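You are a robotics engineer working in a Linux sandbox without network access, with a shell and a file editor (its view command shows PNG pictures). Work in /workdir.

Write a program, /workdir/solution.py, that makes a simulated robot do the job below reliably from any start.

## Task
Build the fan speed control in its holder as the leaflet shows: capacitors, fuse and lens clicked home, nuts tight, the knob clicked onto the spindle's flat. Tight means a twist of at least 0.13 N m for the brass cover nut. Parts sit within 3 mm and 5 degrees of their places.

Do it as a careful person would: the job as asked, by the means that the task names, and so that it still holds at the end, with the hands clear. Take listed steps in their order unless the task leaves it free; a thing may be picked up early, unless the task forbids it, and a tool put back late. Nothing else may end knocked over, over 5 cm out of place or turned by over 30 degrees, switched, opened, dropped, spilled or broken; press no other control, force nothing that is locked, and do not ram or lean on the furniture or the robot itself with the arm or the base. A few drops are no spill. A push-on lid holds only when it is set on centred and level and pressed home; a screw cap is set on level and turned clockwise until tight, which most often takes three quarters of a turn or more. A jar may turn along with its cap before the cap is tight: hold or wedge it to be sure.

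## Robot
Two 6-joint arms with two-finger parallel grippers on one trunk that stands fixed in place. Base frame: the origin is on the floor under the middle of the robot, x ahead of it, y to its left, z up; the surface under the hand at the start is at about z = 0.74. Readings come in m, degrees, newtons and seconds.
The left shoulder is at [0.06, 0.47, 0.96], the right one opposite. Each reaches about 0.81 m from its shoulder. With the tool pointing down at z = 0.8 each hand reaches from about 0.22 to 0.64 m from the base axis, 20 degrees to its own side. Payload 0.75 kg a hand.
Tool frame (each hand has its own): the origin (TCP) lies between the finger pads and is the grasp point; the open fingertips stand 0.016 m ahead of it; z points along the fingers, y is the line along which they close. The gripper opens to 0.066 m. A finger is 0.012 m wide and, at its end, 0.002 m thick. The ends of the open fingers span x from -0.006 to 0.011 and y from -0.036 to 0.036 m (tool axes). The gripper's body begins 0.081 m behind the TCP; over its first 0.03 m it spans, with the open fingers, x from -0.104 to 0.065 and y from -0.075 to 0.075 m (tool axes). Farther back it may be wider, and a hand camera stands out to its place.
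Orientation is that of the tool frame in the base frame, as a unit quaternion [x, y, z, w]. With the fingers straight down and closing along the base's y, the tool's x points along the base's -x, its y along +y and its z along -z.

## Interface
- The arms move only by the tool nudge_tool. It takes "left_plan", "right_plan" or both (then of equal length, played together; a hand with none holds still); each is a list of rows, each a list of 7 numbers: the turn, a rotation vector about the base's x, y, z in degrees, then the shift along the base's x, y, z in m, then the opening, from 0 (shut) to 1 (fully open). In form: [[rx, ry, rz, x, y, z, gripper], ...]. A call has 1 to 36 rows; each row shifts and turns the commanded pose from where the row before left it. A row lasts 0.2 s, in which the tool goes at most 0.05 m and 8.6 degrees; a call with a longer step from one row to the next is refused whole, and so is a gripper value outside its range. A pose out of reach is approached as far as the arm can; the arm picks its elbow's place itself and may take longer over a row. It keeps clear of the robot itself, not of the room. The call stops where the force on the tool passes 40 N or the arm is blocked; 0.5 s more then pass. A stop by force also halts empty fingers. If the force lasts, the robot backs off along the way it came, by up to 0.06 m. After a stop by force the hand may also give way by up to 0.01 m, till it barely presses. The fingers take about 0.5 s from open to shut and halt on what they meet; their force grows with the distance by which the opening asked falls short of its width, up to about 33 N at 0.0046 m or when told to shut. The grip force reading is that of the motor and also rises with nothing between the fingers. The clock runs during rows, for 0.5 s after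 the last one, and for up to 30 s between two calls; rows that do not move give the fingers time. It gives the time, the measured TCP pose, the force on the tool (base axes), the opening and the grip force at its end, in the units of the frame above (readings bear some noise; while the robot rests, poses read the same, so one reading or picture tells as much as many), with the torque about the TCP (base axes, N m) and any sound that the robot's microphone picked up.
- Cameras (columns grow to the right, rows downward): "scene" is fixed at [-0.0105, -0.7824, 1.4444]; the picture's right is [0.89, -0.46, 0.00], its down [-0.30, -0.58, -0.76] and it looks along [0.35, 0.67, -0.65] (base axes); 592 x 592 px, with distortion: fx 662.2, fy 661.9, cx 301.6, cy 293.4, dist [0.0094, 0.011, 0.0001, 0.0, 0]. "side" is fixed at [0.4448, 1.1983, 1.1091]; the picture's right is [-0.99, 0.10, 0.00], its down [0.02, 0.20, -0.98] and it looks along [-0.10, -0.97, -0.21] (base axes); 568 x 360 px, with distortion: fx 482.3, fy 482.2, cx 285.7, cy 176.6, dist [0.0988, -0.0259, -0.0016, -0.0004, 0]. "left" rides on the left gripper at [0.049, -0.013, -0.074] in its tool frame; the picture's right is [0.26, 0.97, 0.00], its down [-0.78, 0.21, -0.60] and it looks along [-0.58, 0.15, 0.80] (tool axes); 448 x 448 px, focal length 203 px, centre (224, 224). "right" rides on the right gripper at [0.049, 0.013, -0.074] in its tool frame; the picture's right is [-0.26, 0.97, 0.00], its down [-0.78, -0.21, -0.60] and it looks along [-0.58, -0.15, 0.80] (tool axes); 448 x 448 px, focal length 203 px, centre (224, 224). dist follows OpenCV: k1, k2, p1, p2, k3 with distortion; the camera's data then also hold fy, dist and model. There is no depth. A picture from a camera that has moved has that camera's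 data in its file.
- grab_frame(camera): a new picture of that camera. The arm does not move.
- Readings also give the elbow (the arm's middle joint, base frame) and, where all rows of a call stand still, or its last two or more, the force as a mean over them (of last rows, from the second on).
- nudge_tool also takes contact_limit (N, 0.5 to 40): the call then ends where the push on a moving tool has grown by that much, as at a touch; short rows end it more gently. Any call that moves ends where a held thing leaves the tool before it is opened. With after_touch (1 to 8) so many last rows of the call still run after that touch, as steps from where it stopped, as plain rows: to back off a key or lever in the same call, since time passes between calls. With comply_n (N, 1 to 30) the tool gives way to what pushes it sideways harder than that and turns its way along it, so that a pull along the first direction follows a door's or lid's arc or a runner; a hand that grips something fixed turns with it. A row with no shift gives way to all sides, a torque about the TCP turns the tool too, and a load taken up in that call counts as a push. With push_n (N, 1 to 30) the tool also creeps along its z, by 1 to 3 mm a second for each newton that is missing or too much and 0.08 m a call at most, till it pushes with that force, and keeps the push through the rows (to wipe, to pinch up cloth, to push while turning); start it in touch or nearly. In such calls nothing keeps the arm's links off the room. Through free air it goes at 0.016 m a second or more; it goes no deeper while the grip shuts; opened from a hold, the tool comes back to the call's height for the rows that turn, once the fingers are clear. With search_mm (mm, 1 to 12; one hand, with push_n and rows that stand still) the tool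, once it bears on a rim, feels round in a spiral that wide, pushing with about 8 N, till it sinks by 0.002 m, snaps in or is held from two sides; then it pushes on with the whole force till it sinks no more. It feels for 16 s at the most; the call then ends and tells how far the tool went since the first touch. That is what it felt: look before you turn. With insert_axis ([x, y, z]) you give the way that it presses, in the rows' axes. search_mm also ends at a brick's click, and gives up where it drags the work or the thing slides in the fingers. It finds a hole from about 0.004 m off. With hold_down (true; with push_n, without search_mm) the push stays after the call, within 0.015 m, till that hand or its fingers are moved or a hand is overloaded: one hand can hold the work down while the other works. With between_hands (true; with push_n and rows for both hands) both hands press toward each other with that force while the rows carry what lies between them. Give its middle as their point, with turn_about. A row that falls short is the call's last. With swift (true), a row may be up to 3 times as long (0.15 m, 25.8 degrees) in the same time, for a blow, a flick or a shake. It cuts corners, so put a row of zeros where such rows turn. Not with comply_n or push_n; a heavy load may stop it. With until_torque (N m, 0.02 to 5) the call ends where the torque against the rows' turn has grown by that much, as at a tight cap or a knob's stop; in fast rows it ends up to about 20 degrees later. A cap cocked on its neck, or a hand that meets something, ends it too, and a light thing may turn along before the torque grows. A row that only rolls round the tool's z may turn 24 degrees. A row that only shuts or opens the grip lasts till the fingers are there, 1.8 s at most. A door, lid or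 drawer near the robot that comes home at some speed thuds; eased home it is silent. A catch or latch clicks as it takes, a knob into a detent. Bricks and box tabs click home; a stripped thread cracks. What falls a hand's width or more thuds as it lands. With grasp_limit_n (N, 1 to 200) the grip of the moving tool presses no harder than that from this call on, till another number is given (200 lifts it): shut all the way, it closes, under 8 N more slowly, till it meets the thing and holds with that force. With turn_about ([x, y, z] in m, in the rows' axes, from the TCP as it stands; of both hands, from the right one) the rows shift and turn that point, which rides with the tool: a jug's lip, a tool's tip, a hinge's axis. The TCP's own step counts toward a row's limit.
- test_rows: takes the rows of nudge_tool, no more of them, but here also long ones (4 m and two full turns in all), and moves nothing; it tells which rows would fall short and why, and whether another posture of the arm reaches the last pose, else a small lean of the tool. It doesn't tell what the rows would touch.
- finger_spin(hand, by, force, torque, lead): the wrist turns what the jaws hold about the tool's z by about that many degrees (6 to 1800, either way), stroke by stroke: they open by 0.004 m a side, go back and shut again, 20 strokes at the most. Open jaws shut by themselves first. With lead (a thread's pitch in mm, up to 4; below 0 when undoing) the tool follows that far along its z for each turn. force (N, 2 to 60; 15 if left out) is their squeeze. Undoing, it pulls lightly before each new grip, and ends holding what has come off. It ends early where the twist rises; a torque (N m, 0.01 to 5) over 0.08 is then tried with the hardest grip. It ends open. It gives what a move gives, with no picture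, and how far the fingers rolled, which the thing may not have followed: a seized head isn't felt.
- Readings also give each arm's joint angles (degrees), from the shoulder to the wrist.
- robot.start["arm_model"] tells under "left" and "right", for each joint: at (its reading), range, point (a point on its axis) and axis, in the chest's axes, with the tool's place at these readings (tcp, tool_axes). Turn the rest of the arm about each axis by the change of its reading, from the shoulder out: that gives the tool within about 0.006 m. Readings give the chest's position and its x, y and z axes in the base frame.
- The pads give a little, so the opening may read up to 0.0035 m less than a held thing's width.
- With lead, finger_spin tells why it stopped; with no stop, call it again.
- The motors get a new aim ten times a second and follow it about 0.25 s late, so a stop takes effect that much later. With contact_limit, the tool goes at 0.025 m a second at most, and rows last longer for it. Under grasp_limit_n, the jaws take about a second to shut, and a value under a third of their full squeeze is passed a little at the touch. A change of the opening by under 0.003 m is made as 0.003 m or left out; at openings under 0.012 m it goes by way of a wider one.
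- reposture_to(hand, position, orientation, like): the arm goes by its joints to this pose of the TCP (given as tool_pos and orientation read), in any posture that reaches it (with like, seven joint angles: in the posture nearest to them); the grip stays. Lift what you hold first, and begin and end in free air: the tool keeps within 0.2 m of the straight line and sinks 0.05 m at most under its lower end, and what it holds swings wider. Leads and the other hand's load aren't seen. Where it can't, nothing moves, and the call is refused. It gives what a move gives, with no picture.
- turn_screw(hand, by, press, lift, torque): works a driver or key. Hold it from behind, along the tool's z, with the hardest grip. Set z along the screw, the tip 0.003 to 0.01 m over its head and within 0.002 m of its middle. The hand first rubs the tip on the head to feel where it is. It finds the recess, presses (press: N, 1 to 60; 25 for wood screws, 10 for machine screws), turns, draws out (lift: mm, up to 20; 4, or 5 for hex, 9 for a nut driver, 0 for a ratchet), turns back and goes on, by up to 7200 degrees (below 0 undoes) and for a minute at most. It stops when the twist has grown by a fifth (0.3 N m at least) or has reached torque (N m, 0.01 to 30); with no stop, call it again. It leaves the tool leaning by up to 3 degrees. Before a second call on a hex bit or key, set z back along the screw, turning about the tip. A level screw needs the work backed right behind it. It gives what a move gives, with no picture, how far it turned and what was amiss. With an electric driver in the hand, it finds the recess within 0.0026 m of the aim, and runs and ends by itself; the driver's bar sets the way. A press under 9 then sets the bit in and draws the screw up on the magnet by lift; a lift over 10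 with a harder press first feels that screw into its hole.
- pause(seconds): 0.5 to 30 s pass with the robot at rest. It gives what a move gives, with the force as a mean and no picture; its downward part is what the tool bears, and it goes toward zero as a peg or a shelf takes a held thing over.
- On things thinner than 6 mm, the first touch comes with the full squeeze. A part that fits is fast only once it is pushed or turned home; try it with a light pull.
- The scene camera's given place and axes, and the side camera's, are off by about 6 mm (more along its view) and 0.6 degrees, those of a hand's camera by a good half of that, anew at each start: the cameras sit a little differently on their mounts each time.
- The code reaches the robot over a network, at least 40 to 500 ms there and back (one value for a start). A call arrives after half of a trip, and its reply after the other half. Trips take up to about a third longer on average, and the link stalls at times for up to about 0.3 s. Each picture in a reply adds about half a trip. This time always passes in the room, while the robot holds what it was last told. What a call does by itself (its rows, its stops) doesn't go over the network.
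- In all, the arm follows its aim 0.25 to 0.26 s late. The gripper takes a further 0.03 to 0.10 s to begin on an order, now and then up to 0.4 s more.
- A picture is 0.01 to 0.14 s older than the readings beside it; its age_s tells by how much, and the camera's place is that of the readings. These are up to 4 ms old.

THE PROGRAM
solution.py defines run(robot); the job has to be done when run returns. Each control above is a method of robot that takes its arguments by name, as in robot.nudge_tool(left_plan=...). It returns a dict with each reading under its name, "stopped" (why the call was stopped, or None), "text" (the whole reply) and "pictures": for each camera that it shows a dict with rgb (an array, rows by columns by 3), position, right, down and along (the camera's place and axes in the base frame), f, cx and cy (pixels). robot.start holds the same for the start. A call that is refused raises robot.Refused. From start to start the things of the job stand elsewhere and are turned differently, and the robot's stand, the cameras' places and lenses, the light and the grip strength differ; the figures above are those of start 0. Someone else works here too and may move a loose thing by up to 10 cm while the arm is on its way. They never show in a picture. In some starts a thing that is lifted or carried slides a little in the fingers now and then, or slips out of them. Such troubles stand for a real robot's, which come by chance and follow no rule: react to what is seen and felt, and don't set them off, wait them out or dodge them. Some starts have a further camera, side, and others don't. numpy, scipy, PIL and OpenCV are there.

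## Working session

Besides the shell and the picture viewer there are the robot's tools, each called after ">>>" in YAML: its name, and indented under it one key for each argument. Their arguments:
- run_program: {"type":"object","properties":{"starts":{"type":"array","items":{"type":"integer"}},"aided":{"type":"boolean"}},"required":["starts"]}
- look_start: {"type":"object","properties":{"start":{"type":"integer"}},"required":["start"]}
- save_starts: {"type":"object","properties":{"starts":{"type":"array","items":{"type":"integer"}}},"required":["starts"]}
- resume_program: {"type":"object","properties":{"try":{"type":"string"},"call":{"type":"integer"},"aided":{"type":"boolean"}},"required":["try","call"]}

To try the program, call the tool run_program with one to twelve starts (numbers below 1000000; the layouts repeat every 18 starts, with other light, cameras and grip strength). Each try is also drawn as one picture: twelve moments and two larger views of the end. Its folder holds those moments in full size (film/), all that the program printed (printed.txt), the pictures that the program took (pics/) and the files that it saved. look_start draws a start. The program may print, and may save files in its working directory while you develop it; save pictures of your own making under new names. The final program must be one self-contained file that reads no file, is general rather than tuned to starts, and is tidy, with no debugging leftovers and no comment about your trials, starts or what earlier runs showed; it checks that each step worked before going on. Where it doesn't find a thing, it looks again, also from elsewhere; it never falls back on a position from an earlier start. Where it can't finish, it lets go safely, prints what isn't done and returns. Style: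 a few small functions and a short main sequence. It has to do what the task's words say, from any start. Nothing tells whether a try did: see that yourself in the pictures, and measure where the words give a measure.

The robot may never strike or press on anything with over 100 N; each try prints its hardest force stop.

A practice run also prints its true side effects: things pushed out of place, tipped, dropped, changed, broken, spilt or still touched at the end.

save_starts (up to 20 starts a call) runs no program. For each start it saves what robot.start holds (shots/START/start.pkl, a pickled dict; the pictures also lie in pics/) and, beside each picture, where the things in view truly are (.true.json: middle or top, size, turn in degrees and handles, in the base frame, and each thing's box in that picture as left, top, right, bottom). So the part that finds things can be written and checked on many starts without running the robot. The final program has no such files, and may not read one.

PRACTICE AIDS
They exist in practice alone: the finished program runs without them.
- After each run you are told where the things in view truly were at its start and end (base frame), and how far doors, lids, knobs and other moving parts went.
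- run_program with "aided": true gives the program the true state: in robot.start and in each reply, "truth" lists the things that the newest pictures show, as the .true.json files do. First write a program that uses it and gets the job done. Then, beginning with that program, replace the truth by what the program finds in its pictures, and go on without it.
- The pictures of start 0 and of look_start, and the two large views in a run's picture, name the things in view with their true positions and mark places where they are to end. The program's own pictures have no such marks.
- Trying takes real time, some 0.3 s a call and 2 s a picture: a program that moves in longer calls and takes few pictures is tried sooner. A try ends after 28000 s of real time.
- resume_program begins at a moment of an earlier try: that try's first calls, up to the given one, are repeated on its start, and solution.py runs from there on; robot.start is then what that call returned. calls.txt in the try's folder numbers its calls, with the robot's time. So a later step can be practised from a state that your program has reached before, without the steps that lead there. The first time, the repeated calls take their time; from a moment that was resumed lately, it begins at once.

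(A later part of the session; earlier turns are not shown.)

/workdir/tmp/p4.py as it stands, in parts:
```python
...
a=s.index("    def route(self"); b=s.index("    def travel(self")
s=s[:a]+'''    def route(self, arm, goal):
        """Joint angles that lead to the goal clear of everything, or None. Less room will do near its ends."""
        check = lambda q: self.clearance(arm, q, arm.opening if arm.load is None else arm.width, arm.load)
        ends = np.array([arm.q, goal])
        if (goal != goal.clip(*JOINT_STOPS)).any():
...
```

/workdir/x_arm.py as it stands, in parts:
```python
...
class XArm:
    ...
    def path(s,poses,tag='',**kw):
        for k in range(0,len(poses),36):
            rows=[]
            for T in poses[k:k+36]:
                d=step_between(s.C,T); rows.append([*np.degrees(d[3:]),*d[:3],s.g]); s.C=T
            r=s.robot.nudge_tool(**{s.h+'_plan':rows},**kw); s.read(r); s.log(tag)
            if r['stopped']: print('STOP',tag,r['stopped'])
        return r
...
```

>>> run_program:
  starts: [108,109,112,115,116,117,118,120,121,122,124,125]

```text
start 108: the program ran to its end; ended at 2874 s after 1104 calls; force stops 0; side effects: none; picture: runs/035_start108/film.png
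truly, at the start (base frame, m): white contact disc middle [0.331, 0.109, 0.744], turned 63.0 degrees; wiper spindle middle [0.313, -0.277, 0.781], turned 120.0 degrees; pressure spring middle [0.466, -0.449, 0.748], turned -44.0 degrees; cream cover middle [0.468, 0.299, 0.763], turned 19.0 degrees; red film capacitor middle [0.258, -0.293, 0.745], turned 155.0 degrees; yellow film capacitor middle [0.296, -0.087, 0.746], turned 49.0 degrees; blue film capacitor middle [0.323, -0.168, 0.747], turned 113.0 degrees; porcelain fuse carrier middle [0.412, -0.508, 0.746], turned -106.0 degrees; brass cover nut middle [0.293, -0.433, 0.749], turned -112.0 degrees; brass cover nut middle [0.445, -0.26, 0.749], turned 38.0 degrees; red lamp lens middle [0.486, -0.341, 0.747], turned -94.0 degrees; black pointer knob middle [0.339, -0.477, 0.756], turned -93.0 degrees; speed control base middle [0.415, -0.07, 0.779], turned -90.0 degrees; speed control leaflet middle [0.567, -0.07, 0.887], turned -88.0 degrees; speed control parts board middle [0.368, -0.339, 0.751], turned -80.0 degrees
truly, at the end (base frame, m): white contact disc middle [0.414, -0.108, 0.764], turned -91.0 degrees; wiper spindle middle [0.422, -0.108, 0.791], turned -89.0 degrees; pressure spring middle [0.414, -0.108, 0.786], turned -53.0 degrees; cream cover middle [0.414, -0.07, 0.783], turned -90.0 degrees; red film capacitor middle [0.385, -0.028, 0.773], turned 90.0 degrees; yellow film capacitor middle [0.413, -0.028, 0.775], turned 90.0 degrees; blue film capacitor middle [0.442, -0.029, 0.776], turned 90.0 degrees; porcelain fuse carrier middle [0.414, 0.001, 0.774], turned 90.0 degrees; brass cover nut middle [0.458, -0.062, 0.81], turned 131.0 degrees; brass cover nut middle [0.37, -0.062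, 0.81], turned 68.0 degrees; red lamp lens middle [0.43, -0.018, 0.805], turned 62.0 degrees; black pointer knob middle [0.414, -0.108, 0.818], turned -91.0 degrees; speed control parts board middle [0.367, -0.339, 0.751], turned -79.0 degrees; motor parts board middle [0.335, 0.745, 0.752], turned -90.0 degrees; light switch rocker middle [0.636, -0.55, 1.193], turned to 7.0 degrees (shut -7.0, open 7.0)
truly, parts that move: light switch rocker turns from -7 (shut) to 7 (open) degrees: 7 at the start, 7 to 7 on the way, 7 at the end
Setback: the fingers missed the cover.
The near nut takes a twist of 0.21 N m.
The far nut takes a twist of 0.17 N m.
The fan speed control is built.

start 109: the program ran to its end; ended at 3174 s after 1179 calls; force stops 0; side effects: none; picture: runs/035_start109/film.png
truly, at the start (base frame, m): white contact disc middle [0.439, 0.241, 0.744], turned -16.0 degrees; wiper spindle middle [0.545, -0.19, 0.781], turned 72.0 degrees; pressure spring middle [0.624, -0.107, 0.746], turned -4.0 degrees; cream cover middle [0.582, 0.271, 0.763], turned -92.0 degrees; red film capacitor middle [0.433, -0.307, 0.745], turned 79.0 degrees; yellow film capacitor middle [0.444, 0.071, 0.746], turned 56.0 degrees; blue film capacitor middle [0.417, -0.264, 0.747], turned -14.0 degrees; porcelain fuse carrier middle [0.437, -0.212, 0.746], turned -61.0 degrees; brass cover nut middle [0.639, -0.337, 0.749], turned -51.0 degrees; brass cover nut middle [0.637, -0.218, 0.749], turned -147.0 degrees; red lamp lens middle [0.682, -0.303, 0.747], turned -85.0 degrees; black pointer knob middle [0.463, -0.011, 0.749], turned 153.0 degrees; speed control parts board middle [0.54, -0.235, 0.751], turned -90.0 degrees; speed control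 base middle [0.565, 0.03, 0.779], turned -90.0 degrees
truly, at the end (base frame, m): white contact disc middle [0.564, -0.008, 0.764], turned -91.0 degrees; wiper spindle middle [0.572, -0.008, 0.791], turned -91.0 degrees; pressure spring middle [0.565, -0.008, 0.786], turned 173.0 degrees; cream cover middle [0.565, 0.03, 0.783], turned -90.0 degrees; red film capacitor middle [0.536, 0.072, 0.773], turned 89.0 degrees; yellow film capacitor middle [0.564, 0.072, 0.775], turned 89.0 degrees; blue film capacitor middle [0.593, 0.072, 0.776], turned 89.0 degrees; porcelain fuse carrier middle [0.565, 0.101, 0.775], turned 89.0 degrees; brass cover nut middle [0.521, 0.038, 0.81], turned 43.0 degrees; brass cover nut middle [0.609, 0.038, 0.81], turned 51.0 degrees; red lamp lens middle [0.581, 0.082, 0.805], turned -158.0 degrees; black pointer knob middle [0.565, -0.008, 0.818], turned -89.0 degrees; speed control parts board middle [0.542, -0.237, 0.751], turned -91.0 degrees
truly, parts that move: light switch rocker turns from -7 (shut) to 7 (open) degrees: 7 at the start, 7 to 7 on the way, 7 at the end
The near nut takes a twist of 0.19 N m.
The far nut takes a twist of 0.16 N m.
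The fan speed control is built.

start 112: the program ran to its end; ended at 2593 s after 984 calls; force stops 0; side effects: none; picture: runs/035_start112/film.png
truly, at the start (base frame, m): white contact disc middle [0.405, 0.188, 0.744], turned 25.0 degrees; wiper spindle middle [0.463, -0.378, 0.769], turned 55.0 degrees; pressure spring middle [0.454, -0.239, 0.76], turned 132.0 degrees; cream cover middle [0.459, 0.36, 0.763], turned -35.0 degrees; red film capacitor middle [0.475, 0.199, 0.745], turned -49.0 degrees; yellow film capacitor middle [0.551, -0.237, 0.746], turned 6.0 degrees; blue film capacitor middle [0.325, -0.136, 0.747], turned -38.0 degrees; porcelain fuse carrier middle [0.52, -0.103, 0.747], turned 38.0 degrees; brass cover nut middle [0.402, -0.09, 0.749], turned -51.0 degrees; brass cover nut middle [0.55, -0.174, 0.749], turned -170.0 degrees; red lamp lens middle [0.375, -0.041, 0.747], turned -94.0 degrees; black pointer knob middle [0.333, -0.295, 0.749], turned 60.0 degrees; speed control base middle [0.465, 0.03, 0.779], turned -90.0 degrees; speed control leaflet middle [0.621, 0.03, 0.887], turned -90.0 degrees; speed control parts board middle [0.44, -0.235, 0.751], turned -90.0 degrees
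truly, at the end (base frame, m): white contact disc middle [0.465, -0.007, 0.764], turned -91.0 degrees; wiper spindle middle [0.472, -0.008, 0.791], turned -91.0 degrees; pressure spring middle [0.465, -0.008, 0.786], turned 179.0 degrees; cream cover middle [0.466, 0.031, 0.783], turned -90.0 degrees; red film capacitor middle [0.437, 0.073, 0.773], turned 89.0 degrees; yellow film capacitor middle [0.465, 0.072, 0.774], turned 89.0 degrees; blue film capacitor middle [0.494, 0.072, 0.776], turned 89.0 degrees; porcelain fuse carrier middle [0.466, 0.101, 0.774], turned 89.0 degrees; brass cover nut middle [0.421, 0.039, 0.81], turned 153.0 degrees; brass cover nut middle [0.509, 0.038, 0.81], turned 179.0 degrees; red lamp lens middle [0.482, 0.083, 0.805], turned -168.0 degrees; black pointer knob middle [0.465, -0.008, 0.818], turned -91.0 degrees; speed control parts board middle [0.44, -0.235, 0.751], turned -90.0 degrees
truly, parts that move: light switch rocker turns from -7 (shut) to 7 (open) degrees: 7 at the start, 7 to 7 on the way, 7 at the end
Setback: the blue capacitor is not where it was.
The near nut takes a twist of 0.28 N m.
The far nut takes a twist of 0.20 N m.
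The fan speed control is built.

start 115: the program ran to its end; ended at 3383 s after 1255 calls; force stops 0; side effects: none; picture: runs/035_start115/film.png
truly, at the start (base frame, m): white contact disc middle [0.432, 0.097, 0.744], turned -117.0 degrees; wiper spindle middle [0.453, -0.165, 0.769], turned -13.0 degrees; pressure spring middle [0.396, 0.122, 0.746], turned -119.0 degrees; cream cover middle [0.515, 0.315, 0.763], turned 69.0 degrees; red film capacitor middle [0.477, -0.099, 0.745], turned -107.0 degrees; yellow film capacitor middle [0.598, -0.307, 0.758], turned -173.0 degrees; blue film capacitor middle [0.579, -0.388, 0.747], turned -164.0 degrees; porcelain fuse carrier middle [0.621, -0.131, 0.755], turned 0.0 degrees; brass cover nut middle [0.422, -0.248, 0.749], turned 54.0 degrees; brass cover nut middle [0.554, -0.201, 0.761], turned -139.0 degrees; red lamp lens middle [0.516, -0.224, 0.759], turned -151.0 degrees; black pointer knob middle [0.435, -0.103, 0.749], turned 10.0 degrees; speed control parts board middle [0.54, -0.235, 0.751], turned -90.0 degrees; speed control base middle [0.565, 0.03, 0.779], turned -90.0 degrees; speed control leaflet middle [0.718, 0.047, 0.887], turned -91.0 degrees
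truly, at the end (base frame, m): white contact disc middle [0.565, -0.007, 0.764], turned -91.0 degrees; wiper spindle middle [0.572, -0.008, 0.791], turned -93.0 degrees; pressure spring middle [0.565, -0.007, 0.786], turned 19.0 degrees; cream cover middle [0.564, 0.031, 0.783], turned -91.0 degrees; red film capacitor middle [0.536, 0.073, 0.773], turned 90.0 degrees; yellow film capacitor middle [0.564, 0.073, 0.775], turned -90.0 degrees; blue film capacitor middle [0.593, 0.073, 0.776], turned 90.0 degrees; porcelain fuse carrier middle [0.565, 0.102, 0.775], turned -90.0 degrees; brass cover nut middle [0.521, 0.039, 0.81], turned 84.0 degrees; brass cover nut middle [0.609, 0.039, 0.81], turned 148.0 degrees; red lamp lens middle [0.581, 0.083, 0.805], turned -9.0 degrees; black pointer knob middle [0.565, -0.007, 0.818], turned -91.0 degrees; speed control parts board middle [0.54, -0.236, 0.751], turned -90.0 degrees
truly, parts that move: light switch rocker turns from -7 (shut) to 7 (open) degrees: 7 at the start, 7 to 7 on the way, 7 at the end
Setback: the fingers missed the fuse.
Setback: the fingers missed the fuse.
Setback: the fuse does not show in the fingers as it should.
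Setback: the contact disc does not sit right.
The near nut takes a twist of 0.18 N m.
The far nut takes a twist of 0.18 N m.
The fan speed control is built.

start 116: the program ran to its end; ended at 2994 s after 1046 calls; force stops 0; side effects: none; picture: runs/035_start116/film.png
truly, at the start (base frame, m): white contact disc middle [0.34, -0.151, 0.744], turned 52.0 degrees; wiper spindle middle [0.465, -0.186, 0.769], turned -143.0 degrees; pressure spring middle [0.324, -0.394, 0.746], turned 102.0 degrees; cream cover middle [0.401, 0.223, 0.763], turned 64.0 degrees; red film capacitor middle [0.424, -0.467, 0.757], turned 153.0 degrees; yellow film capacitor middle [0.331, -0.239, 0.746], turned -10.0 degrees; blue film capacitor middle [0.432, -0.508, 0.747], turned 36.0 degrees; porcelain fuse carrier middle [0.359, -0.424, 0.758], turned -142.0 degrees; brass cover nut middle [0.557, -0.447, 0.749], turned -142.0 degrees; brass cover nut middle [0.407, -0.332, 0.761], turned 89.0 degrees; red lamp lens middle [0.328, -0.166, 0.756], turned -27.0 degrees; black pointer knob middle [0.569, -0.39, 0.749], turned 101.0 degrees; speed control base middle [0.465, -0.07, 0.779], turned -90.0 degrees; speed control parts board middle [0.418, -0.366, 0.751], turned -78.0 degrees; speed control leaflet middle [0.621, -0.08, 0.887], turned -89.0 degrees; light switch rocker middle [0.686, -0.55, 1.193], turned to 7.0 degrees (shut -7.0, open 7.0)
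truly, at the end (base frame, m): white contact disc middle [0.464, -0.107, 0.764], turned -91.0 degrees; wiper spindle middle [0.472, -0.108, 0.791], turned -90.0 degrees; cream cover middle [0.465, -0.07, 0.783], turned -90.0 degrees; red film capacitor middle [0.436, -0.028, 0.773], turned 89.0 degrees; yellow film capacitor middle [0.464, -0.028, 0.775], turned -91.0 degrees; blue film capacitor middle [0.493, -0.029, 0.776], turned 89.0 degrees; porcelain fuse carrier middle [0.466, 0.001, 0.775], turned 89.0 degrees; brass cover nut middle [0.421, -0.061, 0.81], turned 177.0 degrees; brass cover nut middle [0.509, -0.062, 0.81], turned 3.0 degrees; red lamp lens middle [0.482, -0.018, 0.805], turned 175.0 degrees; black pointer knob middle [0.464, -0.108, 0.818], turned -90.0 degrees; speed control parts board middle [0.418, -0.366, 0.751], turned -78.0 degrees; motor parts board middle [0.385, 0.745, 0.752], turned -90.0 degrees
truly, parts that move: light switch rocker turns from -7 (shut) to 7 (open) degrees: 7 at the start, 7 to 7 on the way, 7 at the end
The near nut takes a twist of 0.21 N m.
The far nut takes a twist of 0.19 N m.
The fan speed control is built.

start 117: the program ran to its end; ended at 3642 s after 1179 calls; force stops 0; side effects: none; picture: runs/035_start117/film.png
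truly, at the start (base frame, m): white contact disc middle [0.465, 0.225, 0.744], turned 130.0 degrees; wiper spindle middle [0.417, -0.23, 0.769], turned -173.0 degrees; pressure spring middle [0.632, -0.245, 0.748], turned -32.0 degrees; cream cover middle [0.629, 0.441, 0.763], turned 31.0 degrees; red film capacitor middle [0.541, -0.15, 0.757], turned 171.0 degrees; yellow film capacitor middle [0.438, 0.016, 0.746], turned -161.0 degrees; blue film capacitor middle [0.452, -0.278, 0.754], turned -161.0 degrees; porcelain fuse carrier middle [0.654, -0.298, 0.746], turned 95.0 degrees; brass cover nut middle [0.632, -0.179, 0.749], turned -145.0 degrees; brass cover nut middle [0.49, -0.348, 0.749], turned 124.0 degrees; red lamp lens middle [0.571, -0.339, 0.747], turned -65.0 degrees; black pointer knob middle [0.612, -0.04, 0.749], turned 28.0 degrees; speed control base middle [0.565, 0.08, 0.779], turned -90.0 degrees; speed control leaflet middle [0.721, 0.08, 0.887], turned -90.0 degrees
truly, at the end (base frame, m): white contact disc middle [0.565, 0.042, 0.764], turned -90.0 degrees; wiper spindle middle [0.572, 0.042, 0.791], turned -86.0 degrees; pressure spring middle [0.565, 0.042, 0.786], turned 24.0 degrees; cream cover middle [0.565, 0.081, 0.783], turned -90.0 degrees; red film capacitor middle [0.536, 0.123, 0.773], turned 90.0 degrees; yellow film capacitor middle [0.564, 0.123, 0.775], turned 90.0 degrees; blue film capacitor middle [0.593, 0.123, 0.776], turned -90.0 degrees; porcelain fuse carrier middle [0.564, 0.151, 0.774], turned 90.0 degrees; brass cover nut middle [0.521, 0.088, 0.81], turned 50.0 degrees; brass cover nut middle [0.609, 0.088, 0.81], turned 33.0 degrees; red lamp lens middle [0.581, 0.133, 0.805], turned -24.0 degrees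; black pointer knob middle [0.565, 0.042, 0.818], turned -89.0 degrees
truly, parts that move: light switch rocker turns from -7 (shut) to 7 (open) degrees: 7 at the start, 7 to 7 on the way, 7 at the end
The near nut takes a twist of 0.19 N m.
The far nut takes a twist of 0.19 N m.
The fan speed control is built.

start 118: the program ran to its end; ended at 2548 s after 1003 calls; force stops 0; side effects: none; picture: runs/035_start118/film.png
truly, at the start (base frame, m): white contact disc middle [0.386, -0.096, 0.744], turned -3.0 degrees; wiper spindle middle [0.463, -0.397, 0.781], turned -23.0 degrees; pressure spring middle [0.488, -0.467, 0.76], turned -1.0 degrees; cream cover middle [0.532, 0.275, 0.763], turned -62.0 degrees; red film capacitor middle [0.631, -0.326, 0.745], turned 103.0 degrees; yellow film capacitor middle [0.459, -0.21, 0.746], turned -162.0 degrees; blue film capacitor middle [0.399, -0.279, 0.759], turned 3.0 degrees; porcelain fuse carrier middle [0.396, -0.184, 0.746], turned 50.0 degrees; brass cover nut middle [0.354, 0.054, 0.749], turned -143.0 degrees; brass cover nut middle [0.402, -0.009, 0.749], turned 51.0 degrees; red lamp lens middle [0.485, -0.34, 0.759], turned 97.0 degrees; black pointer knob middle [0.551, -0.253, 0.757], turned -77.0 degrees; speed control parts board middle [0.47, -0.363, 0.751], turned -88.0 degrees; speed control base middle [0.515, -0.07, 0.779], turned -90.0 degrees; speed control leaflet middle [0.664, -0.06, 0.887], turned -90.0 degrees
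truly, at the end (base frame, m): white contact disc middle [0.514, -0.108, 0.764], turned -90.0 degrees; wiper spindle middle [0.522, -0.109, 0.791], turned -89.0 degrees; pressure spring middle [0.514, -0.109, 0.786], turned -71.0 degrees; cream cover middle [0.515, -0.071, 0.783], turned -90.0 degrees; red film capacitor middle [0.486, -0.029, 0.773], turned 90.0 degrees; yellow film capacitor middle [0.514, -0.029, 0.775], turned -90.0 degrees; blue film capacitor middle [0.543, -0.029, 0.776], turned 90.0 degrees; porcelain fuse carrier middle [0.514, 0.001, 0.775], turned 90.0 degrees; brass cover nut middle [0.559, -0.062, 0.81], turned 9.0 degrees; brass cover nut middle [0.471, -0.062, 0.81], turned 31.0 degrees; red lamp lens middle [0.532, -0.019, 0.805], turned -159.0 degrees; black pointer knob middle [0.515, -0.109, 0.818], turned -90.0 degrees; speed control parts board middle [0.467, -0.361, 0.751], turned -87.0 degrees
truly, parts that move: light switch rocker turns from -7 (shut) to 7 (open) degrees: 7 at the start, 7 to 7 on the way, 7 at the end
The near nut takes a twist of 0.19 N m.
The far nut takes a twist of 0.20 N m.
The fan speed control is built.

start 120: the program ran to its end; ended at 3361 s after 1186 calls; force stops 1, the hardest at 40 N; side effects: none; picture: runs/035_start120/film.png
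truly, at the start (base frame, m): white contact disc middle [0.46, 0.182, 0.744], turned -179.0 degrees; wiper spindle middle [0.585, -0.507, 0.769], turned 148.0 degrees; pressure spring middle [0.505, -0.274, 0.76], turned 90.0 degrees; cream cover middle [0.574, 0.199, 0.763], turned -96.0 degrees; red film capacitor middle [0.443, -0.414, 0.745], turned -72.0 degrees; yellow film capacitor middle [0.468, -0.526, 0.746], turned -130.0 degrees; blue film capacitor middle [0.426, -0.153, 0.747], turned 86.0 degrees; porcelain fuse carrier middle [0.46, -0.461, 0.755], turned -172.0 degrees; brass cover nut middle [0.438, -0.363, 0.749], turned -22.0 degrees; brass cover nut middle [0.595, -0.295, 0.761], turned 131.0 degrees; red lamp lens middle [0.606, -0.191, 0.747], turned -4.0 degrees; black pointer knob middle [0.665, -0.336, 0.749], turned -60.0 degrees; speed control base middle [0.565, -0.07, 0.779], turned -90.0 degrees
truly, at the end (base frame, m): white contact disc middle [0.564, -0.108, 0.764], turned -90.0 degrees; wiper spindle middle [0.572, -0.108, 0.791], turned -92.0 degrees; pressure spring middle [0.564, -0.108, 0.786], turned -6.0 degrees; cream cover middle [0.566, -0.07, 0.783], turned -90.0 degrees; red film capacitor middle [0.536, -0.029, 0.773], turned 90.0 degrees; yellow film capacitor middle [0.564, -0.029, 0.775], turned -90.0 degrees; blue film capacitor middle [0.593, -0.029, 0.776], turned 90.0 degrees; porcelain fuse carrier middle [0.565, 0.001, 0.775], turned 90.0 degrees; brass cover nut middle [0.521, -0.062, 0.81], turned 69.0 degrees; brass cover nut middle [0.609, -0.062, 0.81], turned 4.0 degrees; red lamp lens middle [0.582, -0.018, 0.805], turned 0.0 degrees; black pointer knob middle [0.565, -0.108, 0.818], turned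 -91.0 degrees; speed control parts board middle [0.53, -0.378, 0.751], turned -82.0 degrees
truly, parts that move: light switch rocker turns from -7 (shut) to 7 (open) degrees: 7 at the start, 7 to 7 on the way, 7 at the end
Setback: the fingers missed the cover.
Setback: the right arm met with trouble: stopped in row 1 (right hand): the force on the tool passed its limit at 40 N (the readings are from after the stop); the commanded pose is now the measured one.
The near nut takes a twist of 0.17 N m.
The far nut takes a twist of 0.17 N m.
Setback: the far nut does not show on its stud.
The far nut takes a twist of 0.20 N m.
The fan speed control is built.

start 121: the program ran to its end; ended at 3200 s after 1387 calls; force stops 0; side effects: none; picture: runs/035_start121/film.png
truly, at the start (base frame, m): white contact disc middle [0.44, -0.001, 0.744], turned 162.0 degrees; wiper spindle middle [0.48, -0.114, 0.769], turned 151.0 degrees; pressure spring middle [0.65, -0.426, 0.748], turned -120.0 degrees; cream cover middle [0.522, 0.265, 0.763], turned 158.0 degrees; red film capacitor middle [0.669, -0.31, 0.745], turned 115.0 degrees; yellow film capacitor middle [0.41, -0.099, 0.746], turned 49.0 degrees; blue film capacitor middle [0.525, -0.362, 0.759], turned 134.0 degrees; porcelain fuse carrier middle [0.429, -0.352, 0.746], turned -170.0 degrees; brass cover nut middle [0.642, -0.372, 0.749], turned 84.0 degrees; brass cover nut middle [0.414, -0.294, 0.749], turned -145.0 degrees; red lamp lens middle [0.478, -0.276, 0.759], turned 61.0 degrees; black pointer knob middle [0.57, -0.141, 0.749], turned 166.0 degrees; speed control base middle [0.565, -0.02, 0.779], turned -90.0 degrees; speed control parts board middle [0.54, -0.285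, 0.751], turned -90.0 degrees; speed control leaflet middle [0.723, 0.065, 0.887], turned -91.0 degrees
truly, at the end (base frame, m): white contact disc middle [0.564, -0.058, 0.764], turned -91.0 degrees; wiper spindle middle [0.572, -0.058, 0.791], turned -91.0 degrees; pressure spring middle [0.565, -0.058, 0.786], turned -68.0 degrees; cream cover middle [0.566, -0.02, 0.783], turned -90.0 degrees; red film capacitor middle [0.537, 0.022, 0.773], turned 89.0 degrees; yellow film capacitor middle [0.565, 0.022, 0.775], turned -91.0 degrees; blue film capacitor middle [0.594, 0.022, 0.776], turned 89.0 degrees; porcelain fuse carrier middle [0.566, 0.051, 0.775], turned 89.0 degrees; brass cover nut middle [0.609, -0.012, 0.81], turned 142.0 degrees; brass cover nut middle [0.521, -0.012, 0.81], turned 162.0 degrees; red lamp lens middle [0.582, 0.032, 0.805], turned 129.0 degrees; black pointer knob middle [0.565, -0.058, 0.818], turned -91.0 degrees; speed control parts board middle [0.539, -0.285, 0.751], turned -90.0 degrees
truly, parts that move: light switch rocker turns from -7 (shut) to 7 (open) degrees: 7 at the start, 7 to 7 on the way, 7 at the end
The near nut takes a twist of 0.18 N m.
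The far nut takes a twist of 0.21 N m.
The fan speed control is built.

start 122: the program ran to its end; ended at 2796 s after 1099 calls; force stops 0; side effects: none; picture: runs/035_start122/film.png
truly, at the start (base frame, m): white contact disc middle [0.488, 0.089, 0.744], turned -162.0 degrees; wiper spindle middle [0.585, -0.305, 0.769], turned -106.0 degrees; pressure spring middle [0.374, -0.154, 0.748], turned 99.0 degrees; cream cover middle [0.512, 0.283, 0.763], turned 82.0 degrees; red film capacitor middle [0.629, -0.383, 0.745], turned -40.0 degrees; yellow film capacitor middle [0.583, -0.468, 0.746], turned 148.0 degrees; blue film capacitor middle [0.398, -0.439, 0.754], turned -128.0 degrees; porcelain fuse carrier middle [0.565, -0.182, 0.748], turned -89.0 degrees; brass cover nut middle [0.517, -0.511, 0.749], turned -101.0 degrees; brass cover nut middle [0.582, -0.22, 0.749], turned 5.0 degrees; red lamp lens middle [0.395, -0.21, 0.747], turned 170.0 degrees; black pointer knob middle [0.384, -0.107, 0.749], turned 8.0 degrees; speed control base middle [0.515, -0.07, 0.779], turned -90.0 degrees; speed control parts board middle [0.49, -0.335, 0.751], turned -90.0 degrees; speed control leaflet middle [0.666, -0.036, 0.887], turned -91.0 degrees
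truly, at the end (base frame, m): white contact disc middle [0.514, -0.108, 0.764], turned -91.0 degrees; wiper spindle middle [0.522, -0.108, 0.791], turned -92.0 degrees; pressure spring middle [0.514, -0.108, 0.786], turned -26.0 degrees; cream cover middle [0.515, -0.071, 0.783], turned -91.0 degrees; red film capacitor middle [0.487, -0.028, 0.773], turned 89.0 degrees; yellow film capacitor middle [0.515, -0.028, 0.775], turned -91.0 degrees; blue film capacitor middle [0.544, -0.029, 0.776], turned 89.0 degrees; porcelain fuse carrier middle [0.516, 0.001, 0.775], turned 89.0 degrees; brass cover nut middle [0.559, -0.063, 0.81], turned 6.0 degrees; brass cover nut middle [0.471, -0.062, 0.81], turned -165.0 degrees; red lamp lens middle [0.532, -0.019, 0.805], turned -131.0 degrees; black pointer knob middle [0.515, -0.108, 0.818], turned -90.0 degrees; speed control parts board middle [0.49, -0.335, 0.751], turned -90.0 degrees
Setback: the right arm met with trouble: stopped in row 8 (right hand): the held thing left the tool; the commanded pose is now the measured one.
The near nut takes a twist of 0.19 N m.
The far nut takes a twist of 0.18 N m.
The fan speed control is built.

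start 124: the program ran to its end; ended at 2781 s after 1087 calls; force stops 0; side effects: none; picture: runs/035_start124/film.png
truly, at the start (base frame, m): white contact disc middle [0.389, 0.274, 0.744], turned -104.0 degrees; wiper spindle middle [0.414, -0.109, 0.745], turned 69.0 degrees; pressure spring middle [0.501, -0.336, 0.76], turned 157.0 degrees; cream cover middle [0.515, 0.264, 0.763], turned 83.0 degrees; red film capacitor middle [0.503, -0.453, 0.745], turned 27.0 degrees; yellow film capacitor middle [0.364, 0.037, 0.746], turned -46.0 degrees; blue film capacitor middle [0.508, -0.139, 0.747], turned -7.0 degrees; porcelain fuse carrier middle [0.554, -0.277, 0.759], turned -9.0 degrees; brass cover nut middle [0.422, -0.01, 0.749], turned -177.0 degrees; brass cover nut middle [0.61, -0.403, 0.749], turned -109.0 degrees; red lamp lens middle [0.391, -0.365, 0.747], turned -14.0 degrees; black pointer knob middle [0.575, -0.194, 0.756], turned -135.0 degrees; speed control base middle [0.515, -0.02, 0.779], turned -90.0 degrees; speed control leaflet middle [0.671, -0.02, 0.887], turned -90.0 degrees; speed control parts board middle [0.49, -0.285, 0.751], turned -90.0 degrees
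truly, at the end (base frame, m): white contact disc middle [0.515, -0.058, 0.764], turned -91.0 degrees; wiper spindle middle [0.522, -0.058, 0.791], turned -91.0 degrees; pressure spring middle [0.515, -0.058, 0.786], turned 97.0 degrees; cream cover middle [0.516, -0.02, 0.783], turned -91.0 degrees; red film capacitor middle [0.487, 0.022, 0.773], turned 89.0 degrees; yellow film capacitor middle [0.515, 0.022, 0.774], turned -91.0 degrees; blue film capacitor middle [0.544, 0.022, 0.776], turned 89.0 degrees; porcelain fuse carrier middle [0.516, 0.051, 0.775], turned 89.0 degrees; brass cover nut middle [0.559, -0.012, 0.81], turned -164.0 degrees; brass cover nut middle [0.471, -0.011, 0.81], turned 169.0 degrees; red lamp lens middle [0.532, 0.032, 0.805], turned 63.0 degrees; black pointer knob middle [0.515, -0.058, 0.818], turned -89.0 degrees; speed control parts board middle [0.489, -0.276, 0.751], turned -89.0 degrees
Setback: the right arm met with trouble: stopped in row 5 (right hand): the held thing left the tool; the commanded pose is now the measured one.
The near nut takes a twist of 0.17 N m.
The far nut takes a twist of 0.21 N m.
The fan speed control is built.

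start 125: the program ran to its end; ended at 2770 s after 1130 calls; force stops 0; side effects: none; picture: runs/035_start125/film.png
truly, at the start (base frame, m): white contact disc middle [0.408, -0.097, 0.744], turned -116.0 degrees; wiper spindle middle [0.647, -0.306, 0.769], turned 74.0 degrees; pressure spring middle [0.453, -0.461, 0.748], turned 0.0 degrees; cream cover middle [0.504, 0.209, 0.763], turned 77.0 degrees; red film capacitor middle [0.529, -0.265, 0.757], turned 148.0 degrees; yellow film capacitor middle [0.467, -0.003, 0.746], turned -34.0 degrees; blue film capacitor middle [0.632, -0.373, 0.75], turned 68.0 degrees; porcelain fuse carrier middle [0.651, -0.433, 0.746], turned 5.0 degrees; brass cover nut middle [0.42, -0.189, 0.749], turned 101.0 degrees; brass cover nut middle [0.476, -0.084, 0.749], turned 33.0 degrees; red lamp lens middle [0.609, -0.477, 0.747], turned 128.0 degrees; black pointer knob middle [0.435, -0.286, 0.749], turned -45.0 degrees; speed control parts board middle [0.54, -0.335, 0.751], turned -90.0 degrees; speed control base middle [0.565, -0.07, 0.779], turned -90.0 degrees; speed control leaflet middle [0.722, -0.053, 0.887], turned -89.0 degrees
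truly, at the end (base frame, m): white contact disc middle [0.565, -0.108, 0.764], turned -90.0 degrees; wiper spindle middle [0.572, -0.108, 0.791], turned -91.0 degrees; pressure spring middle [0.565, -0.107, 0.786], turned 151.0 degrees; cream cover middle [0.565, -0.07, 0.783], turned -90.0 degrees; red film capacitor middle [0.536, -0.028, 0.773], turned 90.0 degrees; yellow film capacitor middle [0.564, -0.028, 0.775], turned 90.0 degrees; blue film capacitor middle [0.593, -0.028, 0.776], turned 90.0 degrees; porcelain fuse carrier middle [0.564, 0.001, 0.775], turned 90.0 degrees; brass cover nut middle [0.521, -0.062, 0.81], turned 50.0 degrees; brass cover nut middle [0.609, -0.062, 0.81], turned 94.0 degrees; red lamp lens middle [0.581, -0.018, 0.805], turned 90.0 degrees; black pointer knob middle [0.565, -0.108, 0.818], turned -90.0 degrees; speed control parts board middle [0.538, -0.335, 0.751], turned -90.0 degrees
Setback: the fuse is not where it was.
The near nut takes a twist of 0.21 N m.
The far nut takes a twist of 0.18 N m.
The fan speed control is built.
```

View /workdir/runs/035_start116/film.png

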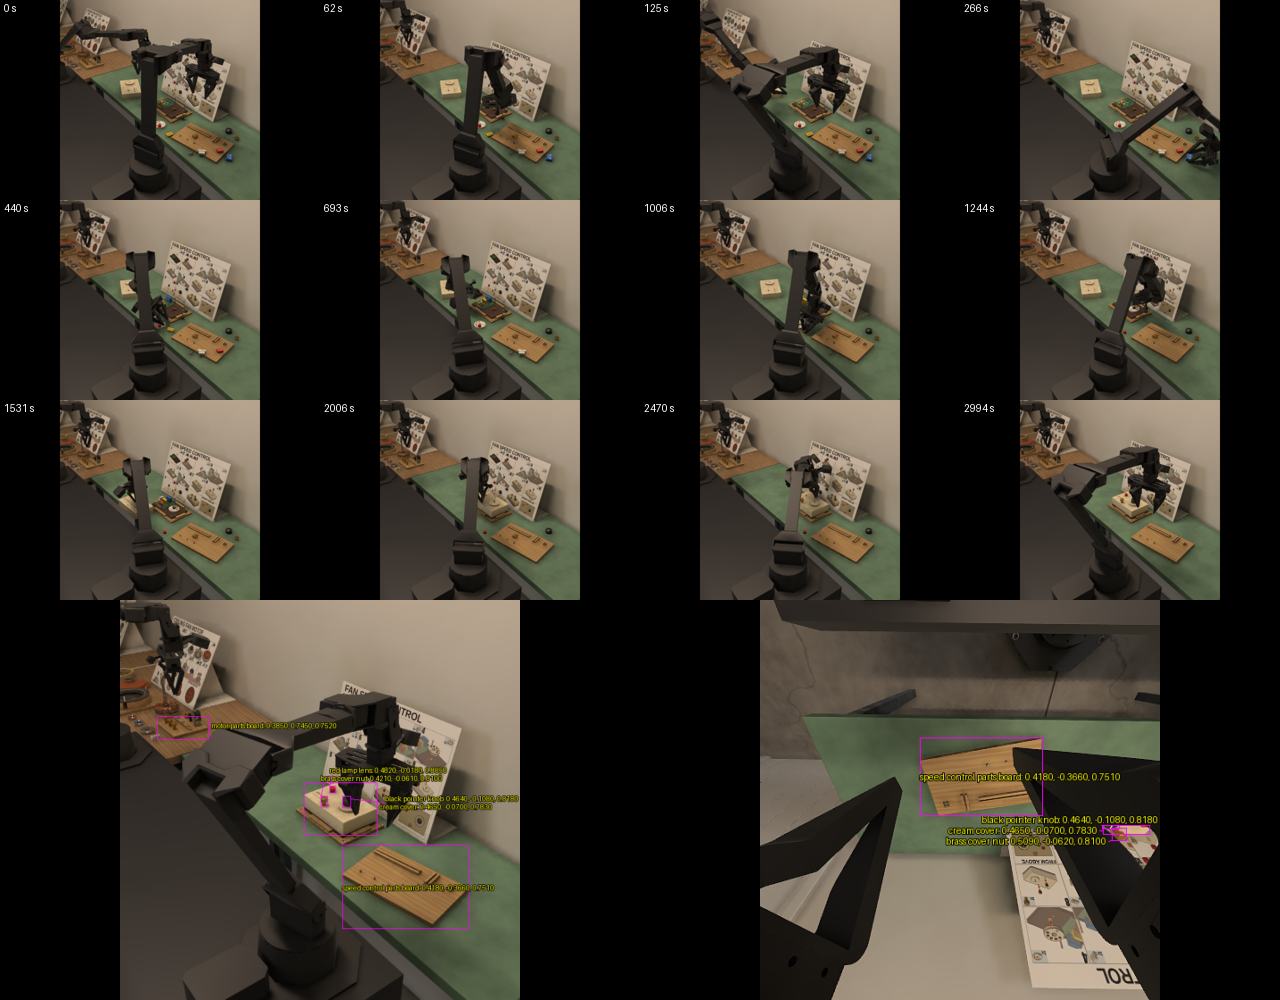

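View /workdir/runs/035_start120/film.png

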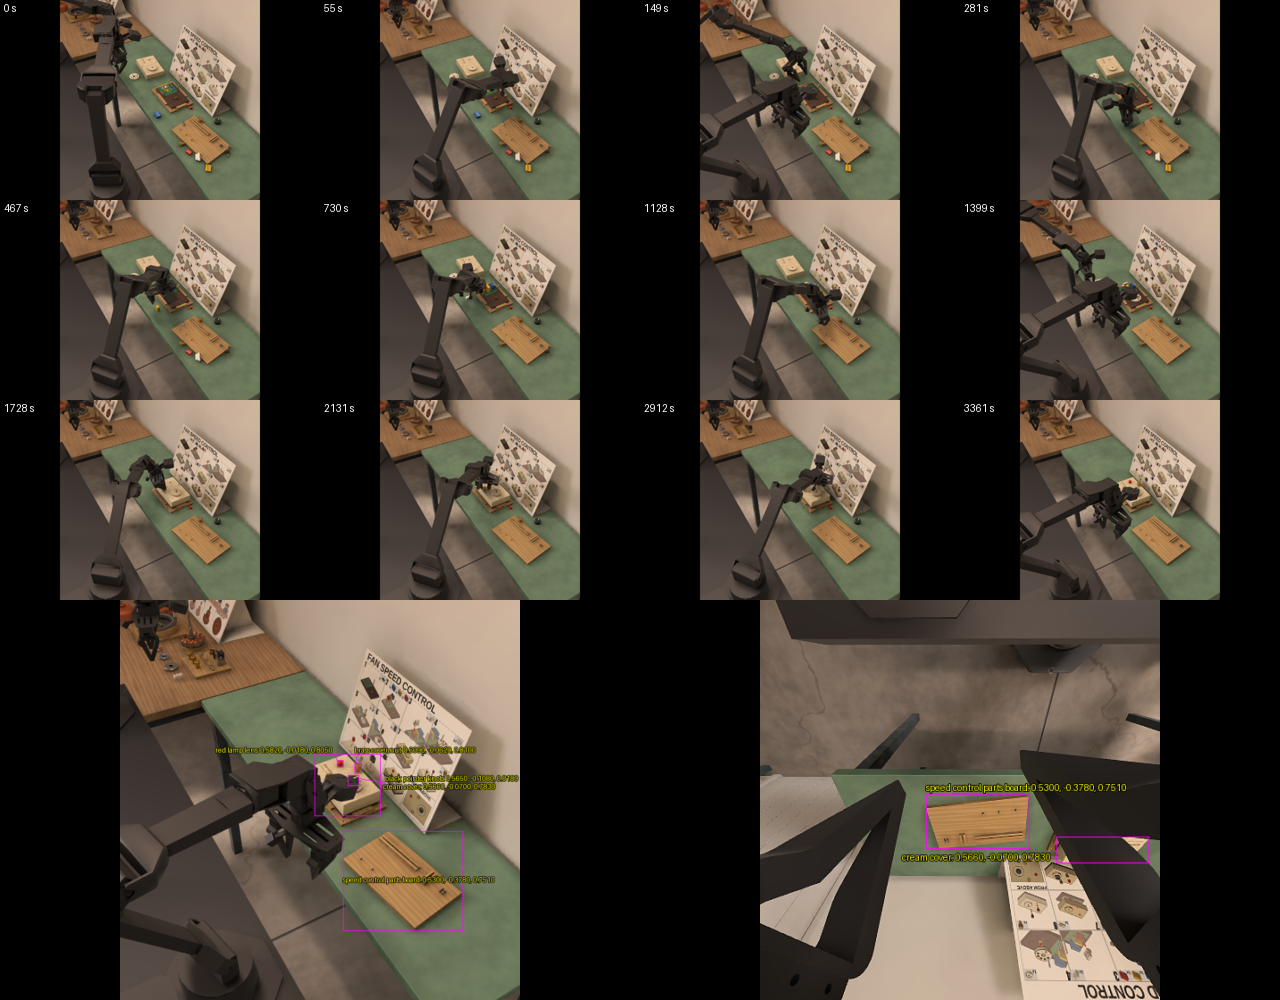

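```bash
cd /workdir; ls runs/035_start116; ls runs/035_start116/pics | wc -l; ls runs/035_start116/pics | head -4;  ls runs/035_start116/pics | tail -4; ls runs/035_start116/film; grep -n -i "stop\|force" runs/035_start120/calls.txt | head; tail -5 runs/035_start120/calls.txt
```

```text
calls.txt
film
film.png
pics
printed.txt
solution.py
484
000_left.json
000_left.png
000_right.json
000_right.png
983_right.json
983_right.png
999_right.json
999_right.png
00_0s.png
01_62s.png
02_125s.png
03_266s.png
04_440s.png
05_693s.png
06_1006s.png
07_1244s.png
08_1531s.png
09_2006s.png
10_2470s.png
11_2994s.png
1182 3350.7 s grab_frame
1183 3353.3 s nudge_tool
1184 3353.7 s grab_frame
1185 3359.3 s nudge_tool
1186 3360.8 s nudge_tool
```

```bash
cd /workdir; cat > tmp/g1.py <<'E'
import sys,glob,cv2,numpy as np,os
run,t0,t1=sys.argv[1],float(sys.argv[2]),float(sys.argv[3]); step=int(sys.argv[4]) if len(sys.argv)>4 else 1
T={int(l.split()[0]):float(l.split()[1]) for l in open(f'runs/{run}/calls.txt') if l.split() and l.split()[0].isdigit()}
fs=sorted((int(os.path.basename(f).split('_')[0]),f) for f in glob.glob(f'runs/{run}/pics/*.png'))
fs=[(n,f) for n,f in fs if n in T and t0<=T[n]<=t1][::step][:20]
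ims=[]
for n,f in fs:
    im=cv2.resize(cv2.imread(f),(320,320),interpolation=cv2.INTER_AREA); cv2.putText(im,'%d %.0fs'%(n,T[n]),(3,16),0,.55,(0,255,255),2); ims.append(im)
while len(ims)%5: ims.append(0*ims[0])
cv2.imwrite('tmp/a.png',np.concatenate([np.concatenate(ims[k:k+5],1) for k in range(0,len(ims),5)])); print([(n,T[n]) for n,f in fs])
E
./py tmp/g1.py 035_start116 1330 1680
```

```text
[(460, 1335.8), (463, 1345.8), (464, 1348.1), (466, 1352.7), (468, 1357.7), (470, 1360.0), (472, 1366.2), (478, 1385.6), (480, 1390.2), (485, 1401.0), (523, 1513.9), (528, 1529.5), (542, 1564.9), (544, 1569.4), (545, 1571.7), (548, 1577.9), (550, 1580.7), (552, 1584.3), (554, 1590.1), (562, 1621.9)]
```

View /workdir/tmp/a.png

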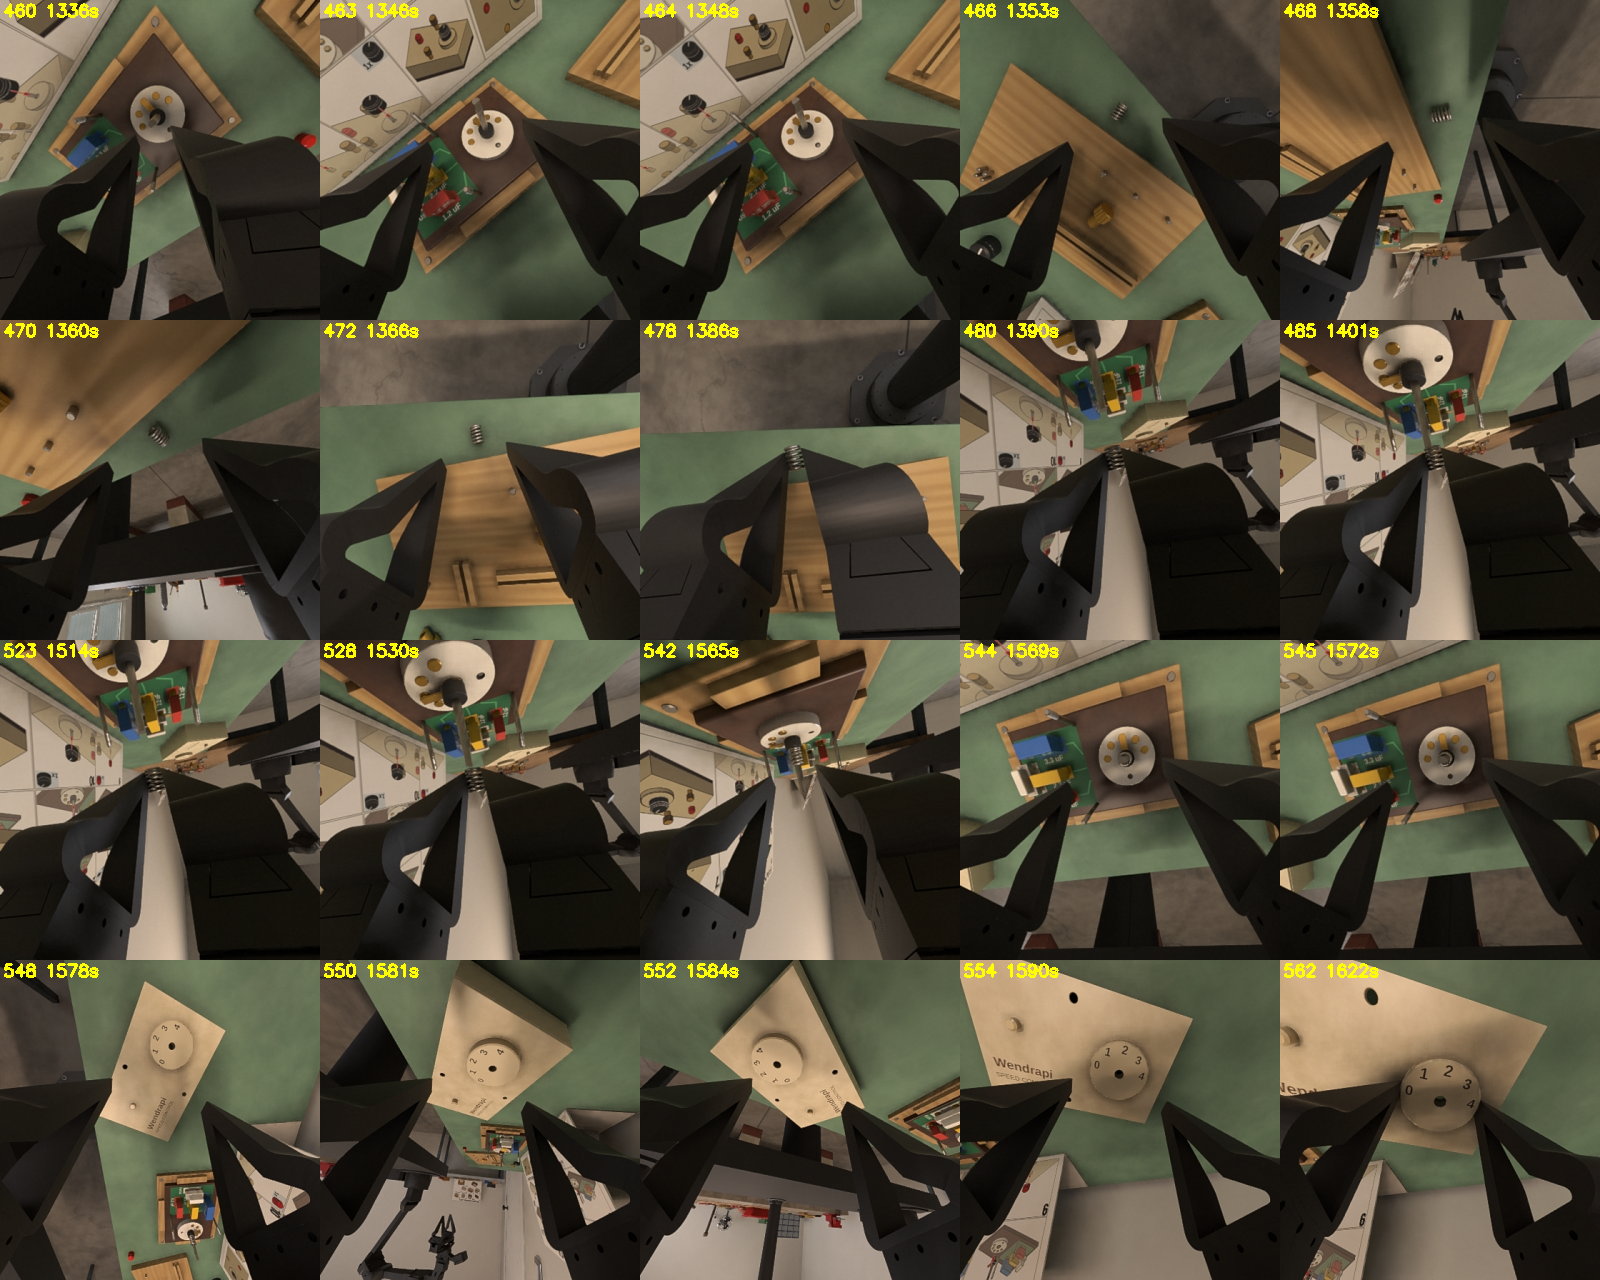

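```bash
cd /workdir; ./py tmp/g1.py 035_start120 1480 1900; sed -n 1,3p runs/035_start120/calls.txt; cat runs/035_start120/printed.txt
```

```text
[(517, 1481.8), (527, 1509.9), (531, 1521.3), (533, 1525.0), (535, 1537.6), (536, 1538.0), (538, 1542.7), (540, 1546.6), (543, 1560.2), (546, 1570.4), (553, 1583.7), (555, 1589.6), (560, 1605.2), (573, 1654.3), (575, 1661.3), (577, 1670.5), (579, 1679.8), (581, 1682.1), (583, 1692.1), (590, 1718.2)]
1 3.6 s nudge_tool
2 5.6 s nudge_tool
3 7.3 s nudge_tool
Setback: the fingers missed the cover.
Setback: the right arm met with trouble: stopped in row 1 (right hand): the force on the tool passed its limit at 40 N (the readings are from after the stop); the commanded pose is now the measured one.
The near nut takes a twist of 0.17 N m.
The far nut takes a twist of 0.17 N m.
Setback: the far nut does not show on its stud.
The far nut takes a twist of 0.20 N m.
The fan speed control is built.
```

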